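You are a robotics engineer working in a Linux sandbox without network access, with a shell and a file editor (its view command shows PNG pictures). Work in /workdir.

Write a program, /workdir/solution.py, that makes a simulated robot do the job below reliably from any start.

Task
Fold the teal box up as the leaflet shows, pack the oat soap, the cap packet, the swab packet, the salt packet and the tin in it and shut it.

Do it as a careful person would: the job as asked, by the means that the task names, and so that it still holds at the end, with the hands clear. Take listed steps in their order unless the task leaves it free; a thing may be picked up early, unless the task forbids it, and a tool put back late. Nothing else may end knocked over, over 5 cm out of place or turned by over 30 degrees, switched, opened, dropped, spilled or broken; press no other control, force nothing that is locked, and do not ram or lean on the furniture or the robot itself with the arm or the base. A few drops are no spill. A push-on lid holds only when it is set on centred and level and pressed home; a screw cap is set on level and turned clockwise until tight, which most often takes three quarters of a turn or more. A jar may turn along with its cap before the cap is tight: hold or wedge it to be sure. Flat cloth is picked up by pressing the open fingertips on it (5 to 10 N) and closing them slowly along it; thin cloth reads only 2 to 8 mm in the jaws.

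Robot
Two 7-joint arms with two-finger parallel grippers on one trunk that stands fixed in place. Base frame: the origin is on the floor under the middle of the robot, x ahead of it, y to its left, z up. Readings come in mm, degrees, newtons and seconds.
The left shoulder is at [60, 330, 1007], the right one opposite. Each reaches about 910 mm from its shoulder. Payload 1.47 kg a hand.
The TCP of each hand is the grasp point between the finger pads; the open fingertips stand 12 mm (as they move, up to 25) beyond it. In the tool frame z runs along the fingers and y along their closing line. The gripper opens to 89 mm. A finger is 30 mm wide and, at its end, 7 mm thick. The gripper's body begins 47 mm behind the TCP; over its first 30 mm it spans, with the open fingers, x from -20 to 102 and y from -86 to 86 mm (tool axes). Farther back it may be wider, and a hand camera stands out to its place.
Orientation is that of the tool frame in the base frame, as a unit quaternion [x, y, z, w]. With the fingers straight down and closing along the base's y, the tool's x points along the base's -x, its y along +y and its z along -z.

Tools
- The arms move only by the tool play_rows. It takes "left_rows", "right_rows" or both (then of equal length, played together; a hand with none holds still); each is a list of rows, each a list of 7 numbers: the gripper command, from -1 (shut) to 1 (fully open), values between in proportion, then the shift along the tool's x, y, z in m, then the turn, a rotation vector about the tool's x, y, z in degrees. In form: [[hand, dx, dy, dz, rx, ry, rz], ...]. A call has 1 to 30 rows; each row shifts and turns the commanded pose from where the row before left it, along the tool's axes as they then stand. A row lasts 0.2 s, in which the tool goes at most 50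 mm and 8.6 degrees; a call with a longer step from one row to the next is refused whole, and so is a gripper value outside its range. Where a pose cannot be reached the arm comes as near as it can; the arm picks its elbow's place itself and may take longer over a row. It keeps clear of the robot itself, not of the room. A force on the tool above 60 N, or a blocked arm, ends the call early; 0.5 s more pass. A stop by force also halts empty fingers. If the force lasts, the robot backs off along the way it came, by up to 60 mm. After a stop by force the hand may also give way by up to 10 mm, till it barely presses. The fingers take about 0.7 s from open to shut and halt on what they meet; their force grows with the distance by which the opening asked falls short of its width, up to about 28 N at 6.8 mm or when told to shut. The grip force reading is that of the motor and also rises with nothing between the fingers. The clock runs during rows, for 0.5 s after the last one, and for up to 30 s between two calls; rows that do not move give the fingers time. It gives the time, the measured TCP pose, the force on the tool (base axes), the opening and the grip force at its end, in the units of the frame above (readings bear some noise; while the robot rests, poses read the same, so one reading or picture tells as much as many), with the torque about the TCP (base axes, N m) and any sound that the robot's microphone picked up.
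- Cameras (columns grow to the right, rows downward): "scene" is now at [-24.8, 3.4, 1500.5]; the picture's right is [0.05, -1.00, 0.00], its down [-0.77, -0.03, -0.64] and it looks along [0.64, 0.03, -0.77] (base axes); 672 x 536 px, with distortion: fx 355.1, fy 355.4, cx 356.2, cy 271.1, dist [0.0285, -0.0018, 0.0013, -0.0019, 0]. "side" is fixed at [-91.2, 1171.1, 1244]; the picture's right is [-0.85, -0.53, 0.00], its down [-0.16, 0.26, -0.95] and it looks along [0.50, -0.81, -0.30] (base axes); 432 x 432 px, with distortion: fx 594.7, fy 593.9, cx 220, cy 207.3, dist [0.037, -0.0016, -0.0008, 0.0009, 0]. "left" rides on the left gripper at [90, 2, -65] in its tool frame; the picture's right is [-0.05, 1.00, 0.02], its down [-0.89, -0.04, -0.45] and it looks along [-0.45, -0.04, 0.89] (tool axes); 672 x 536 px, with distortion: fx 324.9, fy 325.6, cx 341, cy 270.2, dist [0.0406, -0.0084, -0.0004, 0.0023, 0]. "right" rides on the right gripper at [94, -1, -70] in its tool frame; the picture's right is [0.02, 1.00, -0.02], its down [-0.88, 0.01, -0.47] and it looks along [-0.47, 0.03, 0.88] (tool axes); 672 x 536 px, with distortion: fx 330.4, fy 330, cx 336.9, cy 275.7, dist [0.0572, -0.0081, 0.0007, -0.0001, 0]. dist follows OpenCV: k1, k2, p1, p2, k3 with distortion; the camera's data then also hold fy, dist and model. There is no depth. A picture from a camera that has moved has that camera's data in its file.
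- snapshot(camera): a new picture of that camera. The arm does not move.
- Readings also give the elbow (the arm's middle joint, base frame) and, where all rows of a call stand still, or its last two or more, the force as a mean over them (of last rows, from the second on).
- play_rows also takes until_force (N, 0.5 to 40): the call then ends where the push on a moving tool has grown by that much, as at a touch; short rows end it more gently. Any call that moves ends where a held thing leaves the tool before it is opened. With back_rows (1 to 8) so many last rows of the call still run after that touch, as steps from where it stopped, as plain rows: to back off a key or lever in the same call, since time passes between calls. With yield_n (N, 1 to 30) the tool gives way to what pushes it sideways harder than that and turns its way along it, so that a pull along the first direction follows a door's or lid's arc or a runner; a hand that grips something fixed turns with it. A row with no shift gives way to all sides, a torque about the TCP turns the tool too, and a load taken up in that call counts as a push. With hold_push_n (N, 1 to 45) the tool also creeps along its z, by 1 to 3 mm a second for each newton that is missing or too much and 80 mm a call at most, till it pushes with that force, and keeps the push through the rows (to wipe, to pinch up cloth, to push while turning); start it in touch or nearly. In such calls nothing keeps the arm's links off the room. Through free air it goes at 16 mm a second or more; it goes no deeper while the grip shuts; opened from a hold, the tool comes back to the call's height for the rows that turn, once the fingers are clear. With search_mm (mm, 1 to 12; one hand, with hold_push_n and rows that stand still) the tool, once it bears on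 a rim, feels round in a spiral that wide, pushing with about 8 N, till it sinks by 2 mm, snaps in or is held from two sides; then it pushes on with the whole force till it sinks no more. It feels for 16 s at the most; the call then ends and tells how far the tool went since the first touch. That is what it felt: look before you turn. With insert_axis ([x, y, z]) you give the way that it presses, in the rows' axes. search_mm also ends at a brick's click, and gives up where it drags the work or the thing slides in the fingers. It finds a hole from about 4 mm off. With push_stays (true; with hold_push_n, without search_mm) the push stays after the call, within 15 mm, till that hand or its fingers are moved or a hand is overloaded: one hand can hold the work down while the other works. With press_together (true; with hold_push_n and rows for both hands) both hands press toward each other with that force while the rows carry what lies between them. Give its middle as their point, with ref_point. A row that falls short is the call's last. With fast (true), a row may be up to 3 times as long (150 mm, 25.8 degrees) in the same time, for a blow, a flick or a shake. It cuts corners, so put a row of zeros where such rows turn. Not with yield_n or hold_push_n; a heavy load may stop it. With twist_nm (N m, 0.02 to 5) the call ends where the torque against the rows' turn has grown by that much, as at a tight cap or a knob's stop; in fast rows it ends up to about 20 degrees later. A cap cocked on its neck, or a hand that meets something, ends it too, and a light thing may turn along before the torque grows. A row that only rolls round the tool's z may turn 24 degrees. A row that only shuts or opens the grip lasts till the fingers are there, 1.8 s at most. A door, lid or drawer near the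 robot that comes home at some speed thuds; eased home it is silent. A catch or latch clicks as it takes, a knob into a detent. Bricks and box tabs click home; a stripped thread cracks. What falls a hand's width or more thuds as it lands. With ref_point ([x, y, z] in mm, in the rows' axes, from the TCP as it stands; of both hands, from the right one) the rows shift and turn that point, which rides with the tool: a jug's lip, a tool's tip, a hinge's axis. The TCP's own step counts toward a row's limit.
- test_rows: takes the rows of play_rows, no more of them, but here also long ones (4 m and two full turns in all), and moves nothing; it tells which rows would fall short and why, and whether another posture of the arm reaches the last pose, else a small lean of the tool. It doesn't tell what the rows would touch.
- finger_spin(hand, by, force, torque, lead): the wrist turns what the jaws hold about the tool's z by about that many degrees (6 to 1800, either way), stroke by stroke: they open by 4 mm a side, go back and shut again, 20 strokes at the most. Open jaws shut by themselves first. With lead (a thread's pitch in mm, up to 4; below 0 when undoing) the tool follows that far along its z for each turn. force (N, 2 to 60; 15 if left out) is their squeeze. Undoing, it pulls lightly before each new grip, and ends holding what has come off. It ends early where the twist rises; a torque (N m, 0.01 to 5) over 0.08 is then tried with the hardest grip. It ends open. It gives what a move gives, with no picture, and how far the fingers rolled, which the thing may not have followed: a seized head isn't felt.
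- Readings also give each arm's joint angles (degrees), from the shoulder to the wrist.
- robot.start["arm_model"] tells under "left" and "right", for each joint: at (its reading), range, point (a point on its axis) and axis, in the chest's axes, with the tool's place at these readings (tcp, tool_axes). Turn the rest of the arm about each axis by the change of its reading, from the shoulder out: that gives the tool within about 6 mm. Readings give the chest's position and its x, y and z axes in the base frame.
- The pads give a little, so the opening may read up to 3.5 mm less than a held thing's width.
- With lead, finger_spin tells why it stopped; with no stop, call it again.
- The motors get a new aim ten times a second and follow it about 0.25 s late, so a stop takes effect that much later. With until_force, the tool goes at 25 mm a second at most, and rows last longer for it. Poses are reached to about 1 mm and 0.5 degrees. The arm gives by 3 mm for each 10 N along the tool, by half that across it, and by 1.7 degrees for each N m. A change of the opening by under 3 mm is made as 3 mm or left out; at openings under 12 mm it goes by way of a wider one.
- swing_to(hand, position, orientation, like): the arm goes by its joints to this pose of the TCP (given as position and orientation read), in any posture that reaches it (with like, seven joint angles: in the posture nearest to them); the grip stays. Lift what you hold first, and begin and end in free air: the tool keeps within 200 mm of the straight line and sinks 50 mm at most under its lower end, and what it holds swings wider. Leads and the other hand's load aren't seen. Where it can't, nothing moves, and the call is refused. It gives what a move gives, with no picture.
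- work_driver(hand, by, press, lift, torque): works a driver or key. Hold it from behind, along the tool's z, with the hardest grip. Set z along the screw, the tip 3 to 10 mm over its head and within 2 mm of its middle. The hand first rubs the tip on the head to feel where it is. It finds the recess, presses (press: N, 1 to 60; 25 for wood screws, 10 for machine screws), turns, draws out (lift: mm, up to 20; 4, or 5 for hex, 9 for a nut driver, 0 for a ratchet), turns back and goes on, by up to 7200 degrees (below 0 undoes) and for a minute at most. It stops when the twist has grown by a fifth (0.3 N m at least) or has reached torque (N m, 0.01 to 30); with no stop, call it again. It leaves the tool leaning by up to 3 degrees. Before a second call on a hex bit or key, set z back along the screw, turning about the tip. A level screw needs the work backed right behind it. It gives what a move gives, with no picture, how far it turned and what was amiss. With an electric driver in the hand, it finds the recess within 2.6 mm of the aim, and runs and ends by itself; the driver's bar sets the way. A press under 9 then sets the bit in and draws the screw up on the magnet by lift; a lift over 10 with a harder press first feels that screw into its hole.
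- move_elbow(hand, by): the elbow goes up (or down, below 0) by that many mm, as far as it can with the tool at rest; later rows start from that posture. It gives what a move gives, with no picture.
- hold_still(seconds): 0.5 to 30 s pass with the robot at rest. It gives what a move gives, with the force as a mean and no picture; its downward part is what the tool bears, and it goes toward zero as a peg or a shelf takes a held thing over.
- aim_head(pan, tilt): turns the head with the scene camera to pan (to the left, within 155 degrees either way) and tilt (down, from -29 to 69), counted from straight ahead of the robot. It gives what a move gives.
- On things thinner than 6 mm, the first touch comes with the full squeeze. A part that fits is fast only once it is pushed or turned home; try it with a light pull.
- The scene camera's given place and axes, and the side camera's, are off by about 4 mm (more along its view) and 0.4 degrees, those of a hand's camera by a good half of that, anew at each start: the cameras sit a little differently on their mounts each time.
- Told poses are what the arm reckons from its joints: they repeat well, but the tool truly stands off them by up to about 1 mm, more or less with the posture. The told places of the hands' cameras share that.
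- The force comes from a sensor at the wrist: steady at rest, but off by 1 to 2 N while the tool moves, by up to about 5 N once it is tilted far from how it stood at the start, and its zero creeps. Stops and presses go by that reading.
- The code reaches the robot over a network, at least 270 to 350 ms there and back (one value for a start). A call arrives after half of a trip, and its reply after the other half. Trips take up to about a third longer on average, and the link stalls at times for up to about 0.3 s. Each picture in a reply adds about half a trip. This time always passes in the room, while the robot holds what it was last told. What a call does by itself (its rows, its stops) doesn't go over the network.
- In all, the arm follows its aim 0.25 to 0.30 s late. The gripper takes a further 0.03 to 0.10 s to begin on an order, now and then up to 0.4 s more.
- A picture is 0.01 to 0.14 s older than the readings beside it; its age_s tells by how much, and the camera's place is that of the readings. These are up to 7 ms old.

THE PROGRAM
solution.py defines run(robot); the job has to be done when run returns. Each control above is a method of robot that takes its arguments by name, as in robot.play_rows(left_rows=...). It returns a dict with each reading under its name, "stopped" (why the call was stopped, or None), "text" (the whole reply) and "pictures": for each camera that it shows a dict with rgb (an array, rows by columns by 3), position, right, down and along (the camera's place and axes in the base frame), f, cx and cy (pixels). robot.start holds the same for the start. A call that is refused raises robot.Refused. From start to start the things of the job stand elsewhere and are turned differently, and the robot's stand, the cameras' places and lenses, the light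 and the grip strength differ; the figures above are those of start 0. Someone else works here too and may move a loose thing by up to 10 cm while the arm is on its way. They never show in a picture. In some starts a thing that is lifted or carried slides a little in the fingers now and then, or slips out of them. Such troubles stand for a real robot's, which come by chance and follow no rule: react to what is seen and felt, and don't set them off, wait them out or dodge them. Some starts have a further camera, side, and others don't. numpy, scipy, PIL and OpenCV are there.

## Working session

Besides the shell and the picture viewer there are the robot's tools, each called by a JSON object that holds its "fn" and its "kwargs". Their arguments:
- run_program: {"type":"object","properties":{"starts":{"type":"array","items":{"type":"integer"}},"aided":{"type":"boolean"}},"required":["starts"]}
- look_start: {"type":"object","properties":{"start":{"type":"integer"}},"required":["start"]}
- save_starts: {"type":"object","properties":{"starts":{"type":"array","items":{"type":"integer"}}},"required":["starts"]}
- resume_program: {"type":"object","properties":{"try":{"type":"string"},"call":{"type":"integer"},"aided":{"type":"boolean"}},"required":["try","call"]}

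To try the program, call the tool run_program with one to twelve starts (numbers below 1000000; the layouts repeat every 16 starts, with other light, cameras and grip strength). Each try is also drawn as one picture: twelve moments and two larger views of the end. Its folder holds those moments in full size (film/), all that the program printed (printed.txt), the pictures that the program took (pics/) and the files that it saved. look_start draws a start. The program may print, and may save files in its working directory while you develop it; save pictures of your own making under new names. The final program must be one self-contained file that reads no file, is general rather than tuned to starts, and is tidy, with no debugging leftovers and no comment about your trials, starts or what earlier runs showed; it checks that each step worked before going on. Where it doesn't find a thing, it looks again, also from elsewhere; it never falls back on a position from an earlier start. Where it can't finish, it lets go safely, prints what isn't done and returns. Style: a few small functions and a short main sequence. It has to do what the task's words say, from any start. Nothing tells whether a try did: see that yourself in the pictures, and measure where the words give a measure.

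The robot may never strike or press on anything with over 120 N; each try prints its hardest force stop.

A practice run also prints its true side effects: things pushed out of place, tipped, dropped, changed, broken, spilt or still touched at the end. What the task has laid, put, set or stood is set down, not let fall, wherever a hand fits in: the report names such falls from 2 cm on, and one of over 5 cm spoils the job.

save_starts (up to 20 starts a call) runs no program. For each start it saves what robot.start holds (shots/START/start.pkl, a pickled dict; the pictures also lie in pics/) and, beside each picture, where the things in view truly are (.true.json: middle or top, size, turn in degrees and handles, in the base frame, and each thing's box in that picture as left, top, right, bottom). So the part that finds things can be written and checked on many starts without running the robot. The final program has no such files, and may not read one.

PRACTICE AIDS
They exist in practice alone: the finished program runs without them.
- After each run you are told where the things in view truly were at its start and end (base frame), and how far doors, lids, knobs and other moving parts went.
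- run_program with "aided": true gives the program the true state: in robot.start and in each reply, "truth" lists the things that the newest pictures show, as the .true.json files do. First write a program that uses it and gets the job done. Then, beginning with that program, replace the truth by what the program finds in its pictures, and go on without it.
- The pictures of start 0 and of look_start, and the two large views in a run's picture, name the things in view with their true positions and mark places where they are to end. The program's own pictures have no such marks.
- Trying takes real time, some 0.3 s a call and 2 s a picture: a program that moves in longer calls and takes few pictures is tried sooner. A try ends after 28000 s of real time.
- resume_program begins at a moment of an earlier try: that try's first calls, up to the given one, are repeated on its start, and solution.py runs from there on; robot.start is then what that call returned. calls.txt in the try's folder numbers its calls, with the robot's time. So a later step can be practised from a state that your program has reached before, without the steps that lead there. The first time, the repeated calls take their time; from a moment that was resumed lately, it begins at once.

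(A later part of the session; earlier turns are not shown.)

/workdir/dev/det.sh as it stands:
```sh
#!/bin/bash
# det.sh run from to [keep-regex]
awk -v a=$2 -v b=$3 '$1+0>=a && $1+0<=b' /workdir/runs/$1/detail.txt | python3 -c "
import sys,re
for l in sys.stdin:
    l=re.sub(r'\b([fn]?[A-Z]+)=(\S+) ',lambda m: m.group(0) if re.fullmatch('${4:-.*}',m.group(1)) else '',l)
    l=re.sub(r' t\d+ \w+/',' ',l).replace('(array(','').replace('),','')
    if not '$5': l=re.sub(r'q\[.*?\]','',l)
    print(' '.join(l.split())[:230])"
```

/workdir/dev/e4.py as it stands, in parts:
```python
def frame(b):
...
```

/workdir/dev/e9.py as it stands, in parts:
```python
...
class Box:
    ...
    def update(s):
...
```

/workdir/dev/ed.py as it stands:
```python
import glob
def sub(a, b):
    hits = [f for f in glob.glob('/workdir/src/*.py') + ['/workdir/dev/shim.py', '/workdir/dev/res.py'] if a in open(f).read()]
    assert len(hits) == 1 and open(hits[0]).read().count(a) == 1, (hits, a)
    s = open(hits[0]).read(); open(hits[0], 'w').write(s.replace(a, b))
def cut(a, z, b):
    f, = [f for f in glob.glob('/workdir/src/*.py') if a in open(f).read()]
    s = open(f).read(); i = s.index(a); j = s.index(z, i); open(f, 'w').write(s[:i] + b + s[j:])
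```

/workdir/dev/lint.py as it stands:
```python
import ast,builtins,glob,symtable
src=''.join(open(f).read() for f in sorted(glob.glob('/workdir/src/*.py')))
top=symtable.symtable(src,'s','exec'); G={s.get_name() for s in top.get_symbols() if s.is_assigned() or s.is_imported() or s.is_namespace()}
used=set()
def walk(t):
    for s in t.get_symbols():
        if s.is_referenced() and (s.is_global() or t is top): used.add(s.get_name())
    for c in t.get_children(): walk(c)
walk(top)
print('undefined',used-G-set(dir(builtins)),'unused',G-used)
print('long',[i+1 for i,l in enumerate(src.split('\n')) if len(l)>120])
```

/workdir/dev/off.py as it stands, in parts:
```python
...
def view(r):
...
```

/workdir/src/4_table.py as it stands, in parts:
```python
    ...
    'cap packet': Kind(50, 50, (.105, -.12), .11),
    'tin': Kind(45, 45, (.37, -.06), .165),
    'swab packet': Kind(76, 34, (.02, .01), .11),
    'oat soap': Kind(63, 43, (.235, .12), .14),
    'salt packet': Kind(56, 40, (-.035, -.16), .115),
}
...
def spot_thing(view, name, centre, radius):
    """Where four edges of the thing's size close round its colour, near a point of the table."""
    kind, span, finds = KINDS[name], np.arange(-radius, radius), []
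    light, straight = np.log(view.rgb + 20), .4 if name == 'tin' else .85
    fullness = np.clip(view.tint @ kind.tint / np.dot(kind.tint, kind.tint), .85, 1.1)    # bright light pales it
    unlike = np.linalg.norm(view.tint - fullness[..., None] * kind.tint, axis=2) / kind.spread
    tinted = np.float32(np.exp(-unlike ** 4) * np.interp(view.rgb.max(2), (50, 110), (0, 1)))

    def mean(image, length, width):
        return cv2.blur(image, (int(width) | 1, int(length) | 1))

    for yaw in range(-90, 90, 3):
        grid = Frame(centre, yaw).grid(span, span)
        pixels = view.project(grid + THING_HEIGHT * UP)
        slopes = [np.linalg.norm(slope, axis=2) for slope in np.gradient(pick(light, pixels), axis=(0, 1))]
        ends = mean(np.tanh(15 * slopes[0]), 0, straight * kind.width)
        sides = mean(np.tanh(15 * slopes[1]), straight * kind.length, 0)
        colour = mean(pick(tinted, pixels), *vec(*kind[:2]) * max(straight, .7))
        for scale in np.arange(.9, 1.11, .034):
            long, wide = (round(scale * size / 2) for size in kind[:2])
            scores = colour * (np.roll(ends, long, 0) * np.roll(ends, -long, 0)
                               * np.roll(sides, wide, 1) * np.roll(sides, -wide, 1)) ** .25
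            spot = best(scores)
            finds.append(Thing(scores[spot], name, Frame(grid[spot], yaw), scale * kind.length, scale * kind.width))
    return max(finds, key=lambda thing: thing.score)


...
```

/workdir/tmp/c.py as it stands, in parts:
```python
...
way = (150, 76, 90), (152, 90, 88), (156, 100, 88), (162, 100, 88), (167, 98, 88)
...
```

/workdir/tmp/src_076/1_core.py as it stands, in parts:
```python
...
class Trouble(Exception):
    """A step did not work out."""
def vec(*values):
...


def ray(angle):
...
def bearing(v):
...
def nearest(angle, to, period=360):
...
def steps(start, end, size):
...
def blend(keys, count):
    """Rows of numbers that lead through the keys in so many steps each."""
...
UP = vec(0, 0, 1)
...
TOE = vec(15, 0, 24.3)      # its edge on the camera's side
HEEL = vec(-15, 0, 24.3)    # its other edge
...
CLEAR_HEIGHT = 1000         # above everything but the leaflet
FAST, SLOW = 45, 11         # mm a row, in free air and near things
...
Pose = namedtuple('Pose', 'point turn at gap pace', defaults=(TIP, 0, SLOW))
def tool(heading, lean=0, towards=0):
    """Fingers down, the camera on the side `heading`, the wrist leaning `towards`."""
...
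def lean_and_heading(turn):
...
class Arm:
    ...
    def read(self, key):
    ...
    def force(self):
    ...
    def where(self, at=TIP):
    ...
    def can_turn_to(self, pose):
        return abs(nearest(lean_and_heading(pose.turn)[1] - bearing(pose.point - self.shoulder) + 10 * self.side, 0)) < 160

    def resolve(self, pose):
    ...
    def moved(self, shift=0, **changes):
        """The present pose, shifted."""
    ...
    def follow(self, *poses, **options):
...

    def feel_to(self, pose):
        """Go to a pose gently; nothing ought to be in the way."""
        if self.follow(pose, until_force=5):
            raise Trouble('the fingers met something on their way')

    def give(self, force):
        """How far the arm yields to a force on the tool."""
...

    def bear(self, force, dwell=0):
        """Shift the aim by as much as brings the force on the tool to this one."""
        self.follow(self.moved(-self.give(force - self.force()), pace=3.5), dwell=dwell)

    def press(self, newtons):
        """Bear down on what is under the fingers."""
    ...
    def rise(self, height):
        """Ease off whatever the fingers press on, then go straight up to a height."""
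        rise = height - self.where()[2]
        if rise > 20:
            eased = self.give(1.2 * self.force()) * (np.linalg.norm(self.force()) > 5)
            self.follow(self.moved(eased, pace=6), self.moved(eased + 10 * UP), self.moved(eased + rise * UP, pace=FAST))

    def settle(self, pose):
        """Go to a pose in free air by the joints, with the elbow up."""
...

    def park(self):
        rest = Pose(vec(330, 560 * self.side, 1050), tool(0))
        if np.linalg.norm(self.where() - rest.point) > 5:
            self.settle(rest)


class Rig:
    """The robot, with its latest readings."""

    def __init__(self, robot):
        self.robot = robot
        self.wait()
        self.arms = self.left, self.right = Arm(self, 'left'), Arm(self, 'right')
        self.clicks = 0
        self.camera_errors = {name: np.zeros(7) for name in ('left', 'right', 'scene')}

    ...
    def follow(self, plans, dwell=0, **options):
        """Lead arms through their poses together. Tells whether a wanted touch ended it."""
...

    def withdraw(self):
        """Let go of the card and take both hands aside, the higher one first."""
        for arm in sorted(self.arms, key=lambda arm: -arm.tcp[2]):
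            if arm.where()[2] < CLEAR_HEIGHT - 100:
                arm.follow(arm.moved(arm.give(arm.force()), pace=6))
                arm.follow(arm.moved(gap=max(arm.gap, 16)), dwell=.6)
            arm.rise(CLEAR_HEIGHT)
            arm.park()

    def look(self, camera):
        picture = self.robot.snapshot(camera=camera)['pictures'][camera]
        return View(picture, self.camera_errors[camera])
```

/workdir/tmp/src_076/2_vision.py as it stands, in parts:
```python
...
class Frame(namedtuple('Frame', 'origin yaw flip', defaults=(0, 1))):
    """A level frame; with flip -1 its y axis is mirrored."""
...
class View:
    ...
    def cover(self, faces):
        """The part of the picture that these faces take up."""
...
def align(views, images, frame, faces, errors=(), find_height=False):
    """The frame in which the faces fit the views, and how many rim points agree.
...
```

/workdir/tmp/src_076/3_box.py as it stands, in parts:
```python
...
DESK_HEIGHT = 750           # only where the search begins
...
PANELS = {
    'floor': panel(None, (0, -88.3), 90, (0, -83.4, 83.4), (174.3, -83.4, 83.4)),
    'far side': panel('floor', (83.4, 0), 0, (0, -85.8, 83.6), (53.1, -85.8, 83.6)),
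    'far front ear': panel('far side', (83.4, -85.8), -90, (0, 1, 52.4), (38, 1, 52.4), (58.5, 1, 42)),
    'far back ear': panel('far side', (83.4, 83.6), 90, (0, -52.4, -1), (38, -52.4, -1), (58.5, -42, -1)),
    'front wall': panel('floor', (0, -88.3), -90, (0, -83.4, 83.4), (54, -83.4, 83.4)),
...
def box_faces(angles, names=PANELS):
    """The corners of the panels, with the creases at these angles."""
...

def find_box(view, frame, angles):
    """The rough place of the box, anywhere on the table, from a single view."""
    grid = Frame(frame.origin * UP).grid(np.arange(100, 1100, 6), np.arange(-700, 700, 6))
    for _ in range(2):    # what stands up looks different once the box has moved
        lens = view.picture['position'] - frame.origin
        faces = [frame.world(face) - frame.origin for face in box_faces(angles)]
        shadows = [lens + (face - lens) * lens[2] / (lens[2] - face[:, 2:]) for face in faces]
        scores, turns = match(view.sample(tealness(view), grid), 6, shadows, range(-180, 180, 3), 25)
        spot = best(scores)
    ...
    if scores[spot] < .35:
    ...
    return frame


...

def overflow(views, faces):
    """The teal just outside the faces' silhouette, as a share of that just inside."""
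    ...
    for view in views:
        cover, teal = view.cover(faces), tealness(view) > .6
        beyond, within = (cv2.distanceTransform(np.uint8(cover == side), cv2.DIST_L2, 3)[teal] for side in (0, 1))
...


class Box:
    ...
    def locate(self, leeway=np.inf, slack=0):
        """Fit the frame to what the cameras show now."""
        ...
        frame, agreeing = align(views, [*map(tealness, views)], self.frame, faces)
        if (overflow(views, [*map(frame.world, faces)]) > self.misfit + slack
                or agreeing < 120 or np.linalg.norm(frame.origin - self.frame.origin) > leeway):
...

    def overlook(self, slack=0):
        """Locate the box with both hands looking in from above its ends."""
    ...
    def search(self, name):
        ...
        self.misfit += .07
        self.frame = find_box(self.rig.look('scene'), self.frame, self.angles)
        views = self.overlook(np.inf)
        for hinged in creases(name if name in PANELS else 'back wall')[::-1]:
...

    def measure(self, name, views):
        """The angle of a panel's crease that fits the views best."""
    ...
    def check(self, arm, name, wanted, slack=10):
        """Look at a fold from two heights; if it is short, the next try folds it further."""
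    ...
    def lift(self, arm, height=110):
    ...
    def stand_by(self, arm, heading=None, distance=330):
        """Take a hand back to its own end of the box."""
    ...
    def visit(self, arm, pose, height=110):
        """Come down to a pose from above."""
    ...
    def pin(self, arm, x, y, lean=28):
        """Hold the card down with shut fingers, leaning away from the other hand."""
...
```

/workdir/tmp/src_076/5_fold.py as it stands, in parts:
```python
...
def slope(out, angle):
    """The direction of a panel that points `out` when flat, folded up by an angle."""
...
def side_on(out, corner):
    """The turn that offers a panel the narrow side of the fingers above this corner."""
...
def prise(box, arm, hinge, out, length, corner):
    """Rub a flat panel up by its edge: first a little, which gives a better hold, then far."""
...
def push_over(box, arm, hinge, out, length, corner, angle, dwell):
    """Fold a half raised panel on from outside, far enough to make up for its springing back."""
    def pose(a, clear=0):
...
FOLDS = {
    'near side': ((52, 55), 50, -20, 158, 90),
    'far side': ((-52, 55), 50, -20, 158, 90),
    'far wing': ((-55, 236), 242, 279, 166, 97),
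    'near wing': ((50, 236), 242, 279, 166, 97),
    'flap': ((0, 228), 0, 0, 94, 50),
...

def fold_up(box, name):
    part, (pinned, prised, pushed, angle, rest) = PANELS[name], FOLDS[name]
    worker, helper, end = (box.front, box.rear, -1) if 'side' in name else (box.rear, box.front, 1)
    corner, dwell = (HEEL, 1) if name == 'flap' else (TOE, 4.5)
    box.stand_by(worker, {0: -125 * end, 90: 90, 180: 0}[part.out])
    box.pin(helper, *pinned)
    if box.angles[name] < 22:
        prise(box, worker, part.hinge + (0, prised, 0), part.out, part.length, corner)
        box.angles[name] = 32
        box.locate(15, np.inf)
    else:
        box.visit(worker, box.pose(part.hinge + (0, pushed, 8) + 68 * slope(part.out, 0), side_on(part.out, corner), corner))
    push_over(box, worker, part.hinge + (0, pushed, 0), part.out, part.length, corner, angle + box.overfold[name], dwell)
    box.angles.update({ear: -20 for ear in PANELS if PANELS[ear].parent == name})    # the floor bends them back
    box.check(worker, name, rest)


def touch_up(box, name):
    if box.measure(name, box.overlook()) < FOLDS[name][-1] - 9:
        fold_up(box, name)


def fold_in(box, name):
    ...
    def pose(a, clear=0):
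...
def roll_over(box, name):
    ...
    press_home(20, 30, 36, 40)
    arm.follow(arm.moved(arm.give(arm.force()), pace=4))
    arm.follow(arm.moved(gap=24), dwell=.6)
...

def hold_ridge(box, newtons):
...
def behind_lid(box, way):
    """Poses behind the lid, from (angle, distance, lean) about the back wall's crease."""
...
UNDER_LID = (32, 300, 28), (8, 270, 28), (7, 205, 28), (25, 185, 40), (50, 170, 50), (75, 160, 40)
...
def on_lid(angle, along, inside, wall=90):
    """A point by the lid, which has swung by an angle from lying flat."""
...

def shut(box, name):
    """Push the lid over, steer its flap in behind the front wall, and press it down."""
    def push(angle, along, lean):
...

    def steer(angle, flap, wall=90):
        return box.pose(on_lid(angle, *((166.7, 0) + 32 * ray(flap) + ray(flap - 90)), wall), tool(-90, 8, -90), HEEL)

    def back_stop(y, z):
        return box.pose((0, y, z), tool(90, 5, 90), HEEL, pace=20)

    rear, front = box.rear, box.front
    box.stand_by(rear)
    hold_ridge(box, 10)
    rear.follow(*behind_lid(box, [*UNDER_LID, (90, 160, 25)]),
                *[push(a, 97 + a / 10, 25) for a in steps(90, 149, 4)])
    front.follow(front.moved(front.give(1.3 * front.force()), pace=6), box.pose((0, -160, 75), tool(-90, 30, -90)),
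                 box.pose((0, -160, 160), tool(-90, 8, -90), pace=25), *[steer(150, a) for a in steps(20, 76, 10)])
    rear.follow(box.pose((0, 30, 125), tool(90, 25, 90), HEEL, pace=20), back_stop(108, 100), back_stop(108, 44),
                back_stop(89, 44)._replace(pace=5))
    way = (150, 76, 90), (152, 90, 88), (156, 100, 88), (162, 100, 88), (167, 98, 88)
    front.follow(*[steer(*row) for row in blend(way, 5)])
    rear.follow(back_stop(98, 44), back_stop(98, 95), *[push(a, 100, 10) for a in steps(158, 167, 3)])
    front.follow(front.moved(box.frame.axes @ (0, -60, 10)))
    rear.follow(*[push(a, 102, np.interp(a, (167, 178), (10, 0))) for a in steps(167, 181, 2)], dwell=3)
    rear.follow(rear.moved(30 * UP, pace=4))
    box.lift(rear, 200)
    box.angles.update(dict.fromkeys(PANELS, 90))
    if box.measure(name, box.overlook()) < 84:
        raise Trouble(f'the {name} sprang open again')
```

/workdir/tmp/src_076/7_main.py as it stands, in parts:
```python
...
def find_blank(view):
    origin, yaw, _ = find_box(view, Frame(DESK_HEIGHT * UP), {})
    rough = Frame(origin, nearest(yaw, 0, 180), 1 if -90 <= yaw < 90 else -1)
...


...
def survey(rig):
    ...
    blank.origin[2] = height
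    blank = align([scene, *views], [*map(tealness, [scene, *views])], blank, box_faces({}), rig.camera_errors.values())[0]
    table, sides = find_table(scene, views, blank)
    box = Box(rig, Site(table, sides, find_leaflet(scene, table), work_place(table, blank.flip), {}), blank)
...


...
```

```bash
cd /workdir && python3 - <<'EOF'
exec(open('/workdir/dev/ed.py').read())
sub("kind.tint), .85, 1.1)","kind.tint), .85, 1.15)")
sub("(.37, -.06), .165)","(.39, -.05), .175)")
sub("(-.035, -.16), .115)","(-.045, -.165), .115)")
cut("    def park(self):","class Rig:",'''    def park(self):
        rest = Pose(vec(330, 560 * self.side, 1050), tool(0))
        if np.linalg.norm(self.where() - rest.point) > 5:
            self.settle(rest)

    def withdraw(self):
        """Let go of the card and take the hand aside."""
        if self.where()[2] < CLEAR_HEIGHT - 100:
            self.follow(self.eased())
            self.follow(self.moved(gap=max(self.gap, 16)), dwell=.6)
        self.rise(CLEAR_HEIGHT)
        self.park()


''')
cut('''    def withdraw(self):
        """Let go of the card and take both''',"    def look(self",'''    def withdraw(self):
        lower, higher = sorted(self.arms, key=lambda arm: arm.tcp[2])
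        with suppress(Trouble, self.robot.Refused):    # the other arm may be in its way
            higher.withdraw()
        lower.withdraw()
        higher.withdraw()

''')
sub('''    def feel_to(self, pose):
        """Go to a pose gently; nothing ought to be in the way."""
        if self.follow(pose, until_force=5):''','''    def feel_to(self, *poses):
        """Go through poses gently; nothing ought to be in the way."""
        if self.follow(*poses, until_force=5):''')
sub('''    def bear(self, force''','''    def eased(self, share=1):
        """The pose in which the push on the tool is gone, or more than that."""
        return self.moved(self.give(share * self.force()), pace=6)

    def bear(self, force''')
sub("arm.follow(arm.moved(arm.give(arm.force()), pace=4))","arm.follow(arm.eased()._replace(pace=4))")
cut("def fold_up(box, name):","def touch_up",'''def fold_up(box, name):
    part, ((across, pinned), prised, pushed, angle, rest) = PANELS[name], FOLDS[name]
    corner, dwell = (HEEL, 1) if name == 'flap' else (TOE, 4.5)
    end = -1 if 'side' in name else 1
    if end < 0 and (box.frame.axes @ part.hinge)[1] * box.rear.side > 35:    # it faces the rear arm
        end, pinned, prised, pushed = 1, -pinned, -prised, -pushed
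    worker, helper = (box.rear, box.front)[::end]
    hinge = part.hinge + (0, pushed, 0)
    box.stand_by(worker, {0: -125 * end, 90: 90, 180: 0}[part.out])
    box.pin(helper, across, pinned)
    if box.angles[name] < 22:
        prise(box, worker, part.hinge + (0, prised, 0), part.out, part.length, corner)
        box.angles[name] = 32
        box.locate(15, np.inf)
    else:
        box.visit(worker, box.pose(hinge + 68 * slope(part.out, 0) + 8 * UP, side_on(part.out, corner), corner))
    push_over(box, worker, hinge, part.out, part.length, corner, angle + box.overfold[name], dwell)
    box.angles.update({ear: -20 for ear in PANELS if PANELS[ear].parent == name})    # the floor bends them back
    box.check(worker, name, rest)


''')
s=open('/workdir/src/5_fold.py').read()
s=s[:s.index("    def steer(angle, flap")]+'''    def steer(angle, flap, wall=90):
        point = on_lid(angle, *((166.7, 0) + 28 * ray(flap) + ray(flap - 90)), wall)
        return box.pose(point, tool(-90, 8, -90), HEEL)

    def back_stop(y, z, pace=20):
        return box.pose((0, y, z), tool(90, 5, 90), HEEL, pace=pace)

    tuck = (149, 70, 90), (152, 90, 88), (156, 100, 88), (162, 102, 88), (166, 100, 88), (170.3, 97, 88)
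    rear, front = box.rear, box.front
    box.stand_by(rear)
    hold_ridge(box, 10)
    rear.follow(*behind_lid(box, [*UNDER_LID, (90, 160, 25)]), *[push(a, 97 + a / 10, 25) for a in steps(90, 149, 4)])
    box.angles.update({'back wall': 85, name: 55})
    front.follow(front.eased(1.3), box.pose((0, -160, 75), tool(-90, 30, -90)),
                 box.pose((0, -160, 165), tool(-90, 8, -90), pace=25), *[steer(148.5, a) for a in steps(10, 70, 10)])
    rear.follow(box.pose((0, 30, 125), tool(90, 25, 90), HEEL, pace=20),
                back_stop(112, 100), back_stop(112, 44), back_stop(89, 44, 5))
    front.follow(*[steer(*row) for row in blend(tuck, 5)])
    front.press(6)
    rear.follow(back_stop(98, 44), back_stop(98, 125))
    rear.feel_to(*[push(a, 100, 10) for a in steps(148, 169, 3)])
    front.follow(front.eased(1.5), front.moved(box.frame.axes @ (0, -60, 20)))
    rear.follow(*[push(a, 102, np.interp(a, (167, 178), (10, 0))) for a in steps(169, 181, 2)], dwell=3)
    rear.follow(rear.moved(30 * UP, pace=4))
    box.lift(rear, 200)
    views = box.overlook(np.inf)
'''
open('/workdir/src/5_fold.py','w').write(s)
EOF
dev/det.sh 076_start208 28 44 x; grep -E '^\[(2[0-9]|3[0-9]|4[0-9]|5[0-9]) .*found' runs/076_start208/log.txt; echo; dev/det.sh 076_start219 62 73 x;  grep -E '^\[[5-9][0-9] .*found salt' runs/076_start219/log.txt; echo; dev/det.sh 076_start220 618 629 x; grep -E '^\[6.*found oat' runs/076_start220/log.txt
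```

```text
29 pick_up R [-156.1 -375.8 61.6] F[ 0.3 0.3 -0.1] g72 [-0. , -0.5, 0.2] -0.3, 0)
31 feel_to R [-156.1 -376.4 0.6] F[ 0.4 0.4 -0.2] g72 [-0. , -0.5, 0.2] -0.3, 0)
32 pick_up R [-156. -376.2 0.7] F[ 0.2 0.2 -0.2] g46 [-0. , -0.5, 0.2] -0.3, 0)
33 pick_up R [-156.1 -376.3 0.7] F[ 0.3 0.3 -0.2] g43 [-0. , -0.5, 0.2] -0.3, 0)
34 pick_up R [-156. -376.2 0.7] F[ 0.3 0.3 -0.3] g39 [-0. , -0.5, 0.2] -0.3, 0)
35 pick_up R [-156.1 -376.3 0.7] F[ 0.3 0.3 -0.3] g36 [-0. , -0.5, 0.2] -0.3, 0)
36 set_down R [-156.1 -376.3 0.7] F[ 0.2 0.4 -0.2] g45 [-0. , -0.5, 0.2] -0.3, 0)
37 set_down R [-155.9 -375.8 61.2] F[ 0.1 0.3 -0.5] g45 [-0. , -0.5, 0.2] -0.3, 0)
38 rise R [-156.4 -376.1 255.4] F[ 0.3 -0. -0.9] g45 [-0. , -0.5, 0.2] -0.3, 0)
39 settle R [-493.6 -403.8 306.4] F[0.3 0.1 0.1] g45 [-0. , -0.5, 0.2] -0.3, 0)
42 settle R [ -0.7 -141.5 241. ] F[ 0.3 -0. -0.3] g45 [-2.7, 0.3, 0.2] -0.3, 0)
44 settle L [ 0. 289.7 240.3] F[-0.6 0.1 -0.2] g89 [-2.7, 0.3, 0.2] -0.3, 0)
[28 t69] found cap packet 0.96 [-0.1  0.5 -9. ] [-156.4 -376.3   -0.8] -69

63 pick_up L [-183.8 394.4 60.4] F[-0.1 0.3 0.3] g78 [-0.1, 0.4, -0.3] 0.5, 0)
65 feel_to L [-183.7 394.1 0.2] F[-0. 0.2 0.3] g78 [-0.1, 0.4, -0.3] 0.5, 0)
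66 pick_up L [-183.7 394.1 0.2] F[0.1 0.1 0.3] g52 [-0.1, 0.4, -0.3] 0.5, 0)
67 pick_up L [-183.7 394.1 0.2] F[-0. 0.2 0.3] g49 [-0.1, 0.4, -0.3] 0.5, 0)
68 pick_up L [-183.7 394.1 0.2] F[-0.1 0.3 0.4] g45 [-0.1, 0.4, -0.3] 0.5, 0)
69 pick_up L [-183.7 394.1 0.2] F[-0.1 0.2 0.3] g42 [-0.1, 0.4, -0.3] 0.5, 0)
70 set_down L [-183.7 394.1 0.2] F[-0. 0.2 0.2] g51 [-0.1, 0.4, -0.3] 0.5, 0)
71 set_down L [-183.7 394.3 60.7] F[-0.1 0.1 0.1] g51 [-0.1, 0.4, -0.3] 0.5, 0)
72 rise L [-185.5 393.5 252.8] F[-0.1 -0.1 0.1] g51 [-0.1, 0.4, -0.3] 0.5, 0)
73 settle L [-431.6 651.9 302.8] F[-0.1 -0. 0.3] g51 [-0.1, 0.4, -0.3] 0.5, 0)
[62 t142] found salt packet 0.89 [ 2.  -0.3 -9.5] [-185.3  394.    -0.8] 2

619 pick_up R [ -36.1 -348.1 59.3] F[-0.2 1.2 -0.2] g89 [-1., 2., -0.] -0.5, 0)
621 feel_to R [ -36.1 -348.2 -1.1] F[-0.3 0.6 0. ] g89 [-1., 2., -0.] -0.5, 0)
622 pick_up R [ -36.5 -347.7 -1.5] F[-0.2 0.8 -0.2] g62 [-1., 2., -0.] -0.5, 0)
623 pick_up R [ -36.5 -347.7 -1.5] F[-0.3 0.7 -0.2] g58 [-1., 2., -0.] -0.5, 0)
624 pick_up R [ -36.5 -347.7 -1.5] F[-0.3 0.8 -0.1] g54 [-1., 2., -0.] -0.5, 0)
625 pick_up R [ -36.5 -347.7 -0.4] F[-0.2 0.8 -0.1] g51 [-1., 2., -0.] -0.5, 0)
626 set_down R [ -36.5 -347.7 -0.4] F[-0.2 0.9 0. ] g60 [-1., 2., -0.] -0.5, 0)
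627 set_down R [ -36.2 -347.8 58.6] F[-0.1 0.7 -0.3] g60 [-1., 2., -0.] -0.5, 0)
628 rise R [ -35.7 -347.7 253.2] F[-0.2 0.9 -0.2] g60 [-1., 2., -0.] -0.5, 0)
629 settle R [-140.2 -440.1 302.4] F[-0. 1.2 -0.1] g60 [-1., 2., -0.] -0.5, 0)
[618 t1274] found oat soap 0.74 [ 0.2  2.7 -9.8] [ -36.  -347.    -0.8] 57
[658 t1339] found oat soap 0.77 [ 0.3  3.  -9.8] [  52.8 -369.2   -0.8] 54
[673 t1374] found oat soap 0.96 [ -1.8   0.2 -11.8] [-45.3 -24.4  -0.8] -90
```

```bash
cd /workdir && python3 - <<'EOF'
exec(open('/workdir/dev/ed.py').read())
s=open('/workdir/src/5_fold.py').read()
s=s[:s.index("def shut(box, name):")]+'''def tuck_flap(box):
    """Steer the half shut lid's flap in behind the front wall, while the rear hand backs the box."""
    def steer(angle, flap, wall=90):
        point = on_lid(angle, *((166.7, 0) + 28 * ray(flap) + ray(flap - 90)), wall)
        return box.pose(point, tool(-90, 8, -90), HEEL)

    def back_stop(y, z, lean=5, pace=20):
        return box.pose((0, y, z), tool(90, lean, 90), HEEL, pace=pace)

    way = (149, 70, 90), (152, 90, 88), (156, 100, 88), (162, 102, 88), (166, 100, 88), (170.3, 97, 88)
    rear, front = box.rear, box.front
    front.follow(front.eased(1.3), box.pose((0, -160, 75), tool(-90, 30, -90)),
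                 box.pose((0, -160, 165), tool(-90, 8, -90), pace=25), *[steer(148.5, a) for a in steps(10, 70, 10)])
    rear.follow(back_stop(30, 125, 25), back_stop(112, 100), back_stop(112, 44), back_stop(89, 44, pace=5))
    front.follow(*[steer(*row) for row in blend(way, 5)])
    front.press(6)
    rear.follow(back_stop(98, 44), back_stop(98, 125), back_stop(15, 120))


def shut(box, name):
    """Push the lid over, tuck its flap in, and press it down."""
    def push(angle, along, lean):
        return box.pose(on_lid(angle, along, -1), tool(90, lean, 90), HEEL, pace=8)

    rear, front = box.rear, box.front
    box.stand_by(rear)
    hold_ridge(box, 10)
    rear.follow(*behind_lid(box, [*UNDER_LID, (90, 160, 25)]), *[push(a, 97 + a / 10, 25) for a in steps(90, 149, 4)])
    box.angles = ajar = {**box.angles, 'back wall': 85, name: 55}
    tuck_flap(box)
    rear.feel_to(*[push(a, 100, 10) for a in steps(150, 169, 3)])
    front.follow(front.eased(1.5), front.moved(box.frame.axes @ (0, -60, 20)))
    rear.follow(*[push(a, 102, np.interp(a, (169, 178), (10, 0))) for a in steps(169, 181, 2)], dwell=3)
    rear.follow(rear.moved(30 * UP, pace=4))
    box.lift(rear, 200)
    box.angles = dict.fromkeys(PANELS, 90)
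    views = box.overlook(np.inf)
    if overflow(views, box.frame, box_faces(box.angles)) > .1 or box.measure(name, views) < 84:
        box.angles = ajar
        raise Trouble(f'the {name} sprang open again')
'''
open('/workdir/src/5_fold.py','w').write(s)
sub("def overflow(views, faces):","def overflow(views, frame, faces):")
sub("cover, teal = view.cover(faces), tealness","cover, teal = view.cover(map(frame.world, faces)), tealness")
sub("overflow(views, [*map(frame.world, faces)]) >","overflow(views, frame, faces) >")
sub("def find_box(view, frame, angles):","def find_box(view, frame, angles, turn):")
sub("range(-180, 180, 3), 25)","range(-turn, turn, 3), 25)")
sub("self.frame, self.angles)\n        views = self.overlook","self.frame, self.angles, 39)\n        views = self.overlook")
sub("Frame(DESK_HEIGHT * UP), {})","Frame(DESK_HEIGHT * UP), {}, 180)")
sub("""        return abs(nearest(lean_and_heading(pose.turn)[1] - bearing(pose.point - self.shoulder) + 10 * self.side, 0)) < 160
""","""        roll = lean_and_heading(pose.turn)[1] - bearing(pose.point - self.shoulder)
        return abs(nearest(roll + 10 * self.side, 0)) < 160
""")
sub("""            self.follow(self.moved(eased, pace=6), self.moved(eased + 10 * UP), self.moved(eased + rise * UP, pace=FAST))
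""","""            self.follow(*[self.moved(eased + up * UP, pace=pace) for up, pace in ((0, 6), (10, SLOW), (rise, FAST))])
""")
sub("""    blank = align([scene, *views], [*map(tealness, [scene, *views])], blank, box_faces({}), rig.camera_errors.values())[0]
""","""    every = [scene, *views]
    blank = align(every, [*map(tealness, every)], blank, box_faces({}), rig.camera_errors.values())[0]
""")
EOF
./build.sh dev; python3 dev/lint.py
```

```text
1436 solution.py
undefined set() unused {'mirrored', 'run'}
long []
```

{"fn": "run_program", "kwargs": {"starts": [212,217,220,226,230,233], "aided": true}}

```text
start 212: the program ran to its end; ended at 1501 s after 735 calls; force stops 0; side effects: none; picture: runs/078_start212/film.png
truly, at the start (base frame, mm): teal box middle [592.0, -180.0, 738.0], turned 9.0 degrees; oat soap middle [724.0, 234.0, 747.0], turned -143.0 degrees; teal box inside top [591.0, -179.0, 739.0], turned 9.0 degrees; cap packet middle [424.0, -362.0, 746.0], turned 85.0 degrees; swab packet middle [567.0, 217.0, 746.0], turned 88.0 degrees; salt packet middle [560.0, -439.0, 747.0], turned 28.0 degrees; tin middle [611.0, -552.0, 747.0], turned -173.0 degrees; teal box left lid wing middle [456.0, 30.0, 738.0], turned to 0.0 degrees (shut 90.0, open 0.0); teal box left front ear middle [500.0, -310.0, 738.0], turned to -0.0 degrees (shut 90.0, open 0.0); teal box lid middle [557.0, 42.0, 738.0], turned to 0.0 degrees (shut 90.0, open 0.0); teal box left back ear middle [465.0, -85.0, 738.0], turned to 0.0 degrees (shut 90.0, open 0.0); teal box left side middle [482.0, -197.0, 738.0], turned to -0.0 degrees (shut 90.0, open 0.0); teal box front wall middle [609.0, -293.0, 738.0], turned to -0.0 degrees (shut 90.0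, open 0.0); teal box back wall middle [574.0, -67.0, 738.0], turned to -0.0 degrees (shut 90.0, open 0.0); teal box wall top middle [613.0, -322.0, 738.0], turned to -0.0 degrees (shut 90.0, open 0.0); teal box lid flap middle [541.0, 147.0, 738.0], turned to 0.0 degrees (shut 90.0, open 0.0)
truly, at the end (base frame, mm): teal box middle [504.0, -119.0, 738.0], turned -7.0 degrees; oat soap middle [453.0, -140.0, 749.0], turned -96.0 degrees; teal box inside top [504.0, -118.0, 739.0], turned -7.0 degrees; cap packet middle [475.0, -66.0, 748.0], turned 83.0 degrees; swab packet middle [500.0, -145.0, 748.0], turned -96.0 degrees; salt packet middle [545.0, -152.0, 749.0], turned 83.0 degrees; tin middle [546.0, -73.0, 749.0], turned 105.0 degrees
truly, parts that move: teal box left lid wing turns from 90 (shut) to 0 (open) degrees: 0 at the start, 0 to 165 on the way, 95.7 at the end; teal box left front ear turns from 90 (shut) to 0 (open) degrees: -0 at the start, -48.5 to 161.8 on the way, 89.6 at the end; teal box lid turns from 90 (shut) to 0 (open) degrees: 0 at the start, -1.5 to 94.2 on the way, 94.2 at the end; teal box left back ear turns from 90 (shut) to 0 (open) degrees: 0 at the start, -48.4 to 156.4 on the way, 89.6 at the end; teal box left side turns from 90 (shut) to 0 (open) degrees: -0 at the start, -0 to 154.8 on the way, 90.9 at the end; teal box front wall turns from 90 (shut) to 0 (open) degrees: -0 at the start, -0 to 90.9 on the way, 89.5 at the end; teal box back wall turns from 90 (shut) to 0 (open) degrees: -0 at the start, -0 to 90.4 on the way, 87.9 at the end; teal box wall top turns from 90 (shut) to 0 (open) degrees: -0 at the start, -0 to 99 on the way, 87.7 at the end
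A step went wrong: the near front ear sprang back too far.
The box is folded, packed and shut.

start 217: the program ran to its end; ended at 1582 s after 741 calls; force stops 0; side effects: none; picture: runs/078_start217/film.png
truly, at the start (base frame, mm): teal box middle [449.0, -39.0, 751.0], turned -33.0 degrees; oat soap middle [455.0, 338.0, 760.0], turned -133.0 degrees; teal box inside top [450.0, -38.0, 752.0], turned -33.0 degrees; cap packet middle [406.0, -273.0, 759.0], turned 86.0 degrees; swab packet middle [621.0, -317.0, 759.0], turned -74.0 degrees; salt packet middle [375.0, 253.0, 760.0], turned 125.0 degrees; tin middle [541.0, -389.0, 759.0], turned 123.0 degrees; teal box left back ear middle [419.0, 116.0, 751.0], turned to 0.0 degrees (shut 90.0, open 0.0); teal box back wall middle [512.0, 56.0, 751.0], turned to -0.0 degrees (shut 90.0, open 0.0); teal box left lid wing middle [490.0, 208.0, 751.0], turned to 0.0 degrees (shut 90.0, open 0.0); teal box lid middle [573.0, 149.0, 751.0], turned to 0.0 degrees (shut 90.0, open 0.0); teal box left side middle [357.0, 22.0, 751.0], turned to -0.0 degrees (shut 90.0, open 0.0); teal box right back ear middle [604.0, -5.0, 751.0], turned to 0.0 degrees (shut 90.0, open 0.0); teal box right lid wing middle [660.0, 96.0, 751.0], turned to 0.0 degrees (shut 90.0, open 0.0); teal box lid flap middle [631.0, 238.0, 751.0], turned to 0.0 degrees (shut 90.0, open 0.0); teal box right front ear middle [479.0, -195.0, 751.0], turned to -0.0 degrees (shut 90.0, open 0.0)
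truly, at the end (base frame, mm): teal box middle [427.0, -120.0, 751.0], turned -2.0 degrees; oat soap middle [385.0, -142.0, 762.0], turned 88.0 degrees; teal box inside top [427.0, -119.0, 752.0], turned -2.0 degrees; cap packet middle [396.0, -68.0, 761.0], turned 88.0 degrees; swab packet middle [427.0, -147.0, 761.0], turned -91.0 degrees; salt packet middle [472.0, -144.0, 762.0], turned 88.0 degrees; tin middle [464.0, -70.0, 761.0], turned 60.0 degrees
truly, parts that move: teal box left back ear turns from 90 (shut) to 0 (open) degrees: 0 at the start, -35.8 to 164.2 on the way, 94.2 at the end; teal box back wall turns from 90 (shut) to 0 (open) degrees: -0 at the start, -0 to 89.5 on the way, 87.2 at the end; teal box left lid wing turns from 90 (shut) to 0 (open) degrees: 0 at the start, 0 to 162.1 on the way, 94.9 at the end; teal box lid turns from 90 (shut) to 0 (open) degrees: 0 at the start, -1.4 to 92.9 on the way, 92.9 at the end; teal box left side turns from 90 (shut) to 0 (open) degrees: -0 at the start, -0 to 151.9 on the way, 89.9 at the end; teal box right back ear turns from 90 (shut) to 0 (open) degrees: 0 at the start, -27.7 to 164.6 on the way, 94.5 at the end; teal box right lid wing turns from 90 (shut) to 0 (open) degrees: 0 at the start, 0 to 160.5 on the way, 93.9 at the end; teal box lid flap turns from 90 (shut) to 0 (open) degrees: 0 at the start, 0 to 95.6 on the way, 87 at the end
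A step went wrong: the tin has moved.
The box is folded, packed and shut.

start 220: the program ran to its end; ended at 2173 s after 1090 calls; force stops 0; side effects: none; picture: runs/078_start220/film.png
truly, at the start (base frame, mm): teal box middle [436.0, -2.0, 747.0], turned 2.0 degrees; oat soap middle [665.0, -271.0, 756.0], turned 60.0 degrees; teal box inside top [436.0, -1.0, 748.0], turned 2.0 degrees; cap packet middle [547.0, 392.0, 755.0], turned 48.0 degrees; swab packet middle [532.0, -316.0, 755.0], turned 29.0 degrees; salt packet middle [751.0, -38.0, 755.0], turned 144.0 degrees; tin middle [474.0, 375.0, 755.0], turned 161.0 degrees; teal box right lid wing middle [531.0, 229.0, 747.0], turned to 0.0 degrees (shut 90.0, open 0.0); teal box right back ear middle [543.0, 114.0, 747.0], turned to 0.0 degrees (shut 90.0, open 0.0); teal box front wall middle [439.0, -116.0, 747.0], turned to -0.0 degrees (shut 90.0, open 0.0); teal box wall top middle [440.0, -146.0, 747.0], turned to -0.0 degrees (shut 90.0, open 0.0); teal box inner wall middle [440.0, -175.0, 747.0], turned to -0.0 degrees (shut 90.0, open 0.0); teal box lid middle [430.0, 222.0, 747.0], turned to 0.0 degrees (shut 90.0, open 0.0); leaflet middle [843.0, 263.0, 878.0], turned -92.0 degrees; teal box right front ear middle [549.0, -113.0, 747.0], turned to -0.0 degrees (shut 90.0, open 0.0); teal box left front ear middle [329.0, -119.0, 747.0], turned to -0.0 degrees (shut 90.0, open 0.0)
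truly, at the end (base frame, mm): teal box middle [442.0, -114.0, 747.0], turned 4.0 degrees; oat soap middle [401.0, -142.0, 758.0], turned 93.0 degrees; teal box inside top [442.0, -113.0, 748.0], turned 4.0 degrees; cap packet middle [404.0, -58.0, 757.0], turned -87.0 degrees; swab packet middle [446.0, -144.0, 757.0], turned -86.0 degrees; salt packet middle [490.0, -139.0, 757.0], turned 94.0 degrees; tin middle [478.0, -60.0, 757.0], turned -20.0 degrees; teal box lid flap middle [447.0, -189.0, 887.0], turned to 25.1 degrees (shut 90.0, open 0.0)
truly, parts that move: teal box right lid wing turns from 90 (shut) to 0 (open) degrees: 0 at the start, 0 to 159.5 on the way, 92.9 at the end; teal box right back ear turns from 90 (shut) to 0 (open) degrees: 0 at the start, -27.7 to 164.7 on the way, 89.3 at the end; teal box front wall turns from 90 (shut) to 0 (open) degrees: -0 at the start, -0 to 90.7 on the way, 89.5 at the end; teal box wall top turns from 90 (shut) to 0 (open) degrees: -0 at the start, -0.3 to 98.6 on the way, 87.9 at the end; teal box inner wall turns from 90 (shut) to 0 (open) degrees: -0 at the start, -0 to 102.7 on the way, 91.3 at the end; teal box lid turns from 90 (shut) to 0 (open) degrees: 0 at the start, -1.8 to 91.1 on the way, 64.7 at the end; teal box right front ear turns from 90 (shut) to 0 (open) degrees: -0 at the start, -27.7 to 162.2 on the way, 89.6 at the end; teal box left front ear turns from 90 (shut) to 0 (open) degrees: -0 at the start, -45 to 158.4 on the way, 89.6 at the end
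A step went wrong: the tin has moved.
A step went wrong: the tin has moved.
A step went wrong: the tin has moved.
A step went wrong: the tin has moved.
A step went wrong: the flap sprang back too far.
A step went wrong: the lid sprang open again.
A step went wrong: the lid sprang open again.
A step went wrong: the lid sprang open again.
A step went wrong: the lid sprang open again.
A step went wrong: the lid sprang open again.
Not done: shut the lid

start 226: the program ran to its end; ended at 1514 s after 741 calls; force stops 0; side effects: none; picture: runs/078_start226/film.png
truly, at the start (base frame, mm): teal box middle [537.0, -25.0, 740.0], turned 31.0 degrees; oat soap middle [438.0, 391.0, 748.0], turned 14.0 degrees; teal box inside top [536.0, -24.0, 741.0], turned 31.0 degrees; cap packet middle [702.0, -275.0, 748.0], turned 3.0 degrees; swab packet middle [844.0, -213.0, 748.0], turned 38.0 degrees; salt packet middle [504.0, -289.0, 748.0], turned 47.0 degrees; tin middle [569.0, 358.0, 748.0], turned -33.0 degrees; teal box left front ear middle [500.0, -179.0, 740.0], turned to -0.0 degrees (shut 90.0, open 0.0); teal box front wall middle [595.0, -123.0, 740.0], turned to -0.0 degrees (shut 90.0, open 0.0); teal box wall top middle [610.0, -149.0, 740.0], turned to -0.0 degrees (shut 90.0, open 0.0); teal box inner wall middle [624.0, -173.0, 740.0], turned to -0.0 degrees (shut 90.0, open 0.0); teal box left side middle [441.0, -81.0, 740.0], turned to 0.0 degrees (shut 90.0, open 0.0); teal box lid middle [422.0, 169.0, 740.0], turned to -0.0 degrees (shut 90.0, open 0.0); teal box back wall middle [479.0, 73.0, 740.0], turned to -0.0 degrees (shut 90.0, open 0.0); teal box right lid wing middle [508.0, 223.0, 740.0], turned to 0.0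 degrees (shut 90.0, open 0.0); teal box left lid wing middle [333.0, 120.0, 740.0], turned to 0.0 degrees (shut 90.0, open 0.0)
truly, at the end (base frame, mm): teal box middle [488.0, -124.0, 740.0], turned 3.0 degrees; oat soap middle [440.0, -152.0, 750.0], turned -87.0 degrees; teal box inside top [488.0, -123.0, 741.0], turned 3.0 degrees; cap packet middle [450.0, -76.0, 750.0], turned -88.0 degrees; swab packet middle [489.0, -152.0, 750.0], turned -86.0 degrees; salt packet middle [535.0, -148.0, 750.0], turned 94.0 degrees; tin middle [522.0, -72.0, 750.0], turned -126.0 degrees
truly, parts that move: teal box left front ear turns from 90 (shut) to 0 (open) degrees: -0 at the start, -35.2 to 157.5 on the way, 89.6 at the end; teal box front wall turns from 90 (shut) to 0 (open) degrees: -0 at the start, -0 to 90.7 on the way, 89.5 at the end; teal box wall top turns from 90 (shut) to 0 (open) degrees: -0 at the start, -0.1 to 98.7 on the way, 87.3 at the end; teal box inner wall turns from 90 (shut) to 0 (open) degrees: -0 at the start, -0 to 105.5 on the way, 91.9 at the end; teal box left side turns from 90 (shut) to 0 (open) degrees: 0 at the start, 0 to 151.8 on the way, 89.8 at the end; teal box lid turns from 90 (shut) to 0 (open) degrees: -0 at the start, -1.5 to 93.7 on the way, 93.7 at the end; teal box back wall turns from 90 (shut) to 0 (open) degrees: -0 at the start, -0.1 to 90.4 on the way, 87.9 at the end; teal box right lid wing turns from 90 (shut) to 0 (open) degrees: 0 at the start, 0 to 162.2 on the way, 94.7 at the end
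A step went wrong: the cap packet has moved.
The box is folded, packed and shut.

start 230: the program ran to its end; ended at 1458 s after 680 calls; force stops 0; side effects: none; picture: runs/078_start230/film.png
truly, at the start (base frame, mm): teal box middle [436.0, 95.0, 739.0], turned 148.0 degrees; oat soap middle [443.0, 344.0, 748.0], turned 109.0 degrees; teal box inside top [435.0, 94.0, 740.0], turned 148.0 degrees; cap packet middle [556.0, 359.0, 747.0], turned -136.0 degrees; swab packet middle [576.0, -490.0, 747.0], turned 170.0 degrees; salt packet middle [702.0, -255.0, 748.0], turned 19.0 degrees; tin middle [408.0, -312.0, 748.0], turned 176.0 degrees; teal box right front ear middle [402.0, 250.0, 739.0], turned to -0.0 degrees (shut 90.0, open 0.0); teal box front wall middle [496.0, 192.0, 739.0], turned to -0.0 degrees (shut 90.0, open 0.0); teal box right side middle [342.0, 153.0, 739.0], turned to -0.0 degrees (shut 90.0, open 0.0); teal box wall top middle [511.0, 217.0, 739.0], turned to -0.0 degrees (shut 90.0, open 0.0); teal box inner wall middle [527.0, 242.0, 739.0], turned to -0.0 degrees (shut 90.0, open 0.0); teal box left lid wing middle [402.0, -153.0, 739.0], turned to 0.0 degrees (shut 90.0, open 0.0); teal box left back ear middle [470.0, -59.0, 739.0], turned to 0.0 degrees (shut 90.0, open 0.0); teal box left front ear middle [590.0, 134.0, 739.0], turned to -0.0 degrees (shut 90.0, open 0.0); teal box right back ear middle [282.0, 57.0, 739.0], turned to 0.0 degrees (shut 90.0, open 0.0)
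truly, at the end (base frame, mm): teal box middle [400.0, 121.0, 739.0], turned 178.0 degrees; oat soap middle [354.0, 148.0, 750.0], turned 88.0 degrees; teal box inside top [400.0, 120.0, 740.0], turned 178.0 degrees; cap packet middle [364.0, 70.0, 749.0], turned -91.0 degrees; swab packet middle [402.0, 150.0, 749.0], turned -92.0 degrees; salt packet middle [449.0, 146.0, 750.0], turned 88.0 degrees; tin middle [435.0, 68.0, 750.0], turned -14.0 degrees
truly, parts that move: teal box right front ear turns from 90 (shut) to 0 (open) degrees: -0 at the start, -54.9 to 151.8 on the way, 89.6 at the end; teal box front wall turns from 90 (shut) to 0 (open) degrees: -0 at the start, -0 to 90.6 on the way, 89.5 at the end; teal box right side turns from 90 (shut) to 0 (open) degrees: -0 at the start, -0 to 156.4 on the way, 89.9 at the end; teal box wall top turns from 90 (shut) to 0 (open) degrees: -0 at the start, -0.3 to 98 on the way, 87.8 at the end; teal box inner wall turns from 90 (shut) to 0 (open) degrees: -0 at the start, -0 to 104.8 on the way, 91.4 at the end; teal box left lid wing turns from 90 (shut) to 0 (open) degrees: 0 at the start, 0 to 162.2 on the way, 94.7 at the end; teal box left back ear turns from 90 (shut) to 0 (open) degrees: 0 at the start, -47.2 to 157.3 on the way, 89.5 at the end; teal box left front ear turns from 90 (shut) to 0 (open) degrees: -0 at the start, -47.3 to 152 on the way, 89.6 at the end
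The box is folded, packed and shut.

start 233: the program ran to its end; ended at 1655 s after 814 calls; force stops 0; side effects: none; picture: runs/078_start233/film.png
truly, at the start (base frame, mm): teal box middle [449.0, -39.0, 751.0], turned -33.0 degrees; oat soap middle [455.0, 338.0, 760.0], turned -133.0 degrees; teal box inside top [450.0, -38.0, 752.0], turned -33.0 degrees; cap packet middle [406.0, -273.0, 759.0], turned 86.0 degrees; swab packet middle [621.0, -317.0, 759.0], turned -74.0 degrees; salt packet middle [375.0, 253.0, 760.0], turned 125.0 degrees; tin middle [541.0, -389.0, 759.0], turned 123.0 degrees; teal box left back ear middle [419.0, 116.0, 751.0], turned to 0.0 degrees (shut 90.0, open 0.0); teal box back wall middle [512.0, 56.0, 751.0], turned to -0.0 degrees (shut 90.0, open 0.0); teal box left lid wing middle [490.0, 208.0, 751.0], turned to 0.0 degrees (shut 90.0, open 0.0); teal box lid middle [573.0, 149.0, 751.0], turned to 0.0 degrees (shut 90.0, open 0.0); teal box left side middle [357.0, 22.0, 751.0], turned to -0.0 degrees (shut 90.0, open 0.0); teal box inner wall middle [355.0, -183.0, 751.0], turned to -0.0 degrees (shut 90.0, open 0.0); teal box wall top middle [371.0, -159.0, 751.0], turned to -0.0 degrees (shut 90.0, open 0.0); teal box right front ear middle [479.0, -195.0, 751.0], turned to -0.0 degrees (shut 90.0, open 0.0); teal box front wall middle [387.0, -135.0, 751.0], turned to -0.0 degrees (shut 90.0, open 0.0)
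truly, at the end (base frame, mm): teal box middle [416.0, -122.0, 751.0], turned -1.0 degrees; oat soap middle [365.0, -146.0, 762.0], turned 89.0 degrees; teal box inside top [416.0, -120.0, 752.0], turned -1.0 degrees; cap packet middle [381.0, -70.0, 761.0], turned 88.0 degrees; swab packet middle [412.0, -150.0, 761.0], turned -91.0 degrees; salt packet middle [459.0, -148.0, 762.0], turned 89.0 degrees; tin middle [451.0, -72.0, 761.0], turned 62.0 degrees
truly, parts that move: teal box left back ear turns from 90 (shut) to 0 (open) degrees: 0 at the start, -37.8 to 161.1 on the way, 89.5 at the end; teal box back wall turns from 90 (shut) to 0 (open) degrees: -0 at the start, -0.5 to 90.5 on the way, 87.8 at the end; teal box left lid wing turns from 90 (shut) to 0 (open) degrees: 0 at the start, 0 to 164.6 on the way, 95.6 at the end; teal box lid turns from 90 (shut) to 0 (open) degrees: 0 at the start, -1.4 to 93.3 on the way, 93.3 at the end; teal box left side turns from 90 (shut) to 0 (open) degrees: -0 at the start, -0 to 152.4 on the way, 89.5 at the end; teal box inner wall turns from 90 (shut) to 0 (open) degrees: -0 at the start, -0 to 103.4 on the way, 91.5 at the end; teal box wall top turns from 90 (shut) to 0 (open) degrees: -0 at the start, -0 to 98.9 on the way, 87.7 at the end; teal box right front ear turns from 90 (shut) to 0 (open) degrees: -0 at the start, -30.9 to 161.5 on the way, 89.6 at the end
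A step went wrong: the oat soap has moved.
A step went wrong: stopped in row 9 (right hand): the held thing left the tool; the commanded pose is now the measured one.
A step went wrong: stopped in row 8 (left hand): the held thing left the tool; the commanded pose is now the measured one.
The box is folded, packed and shut.
```

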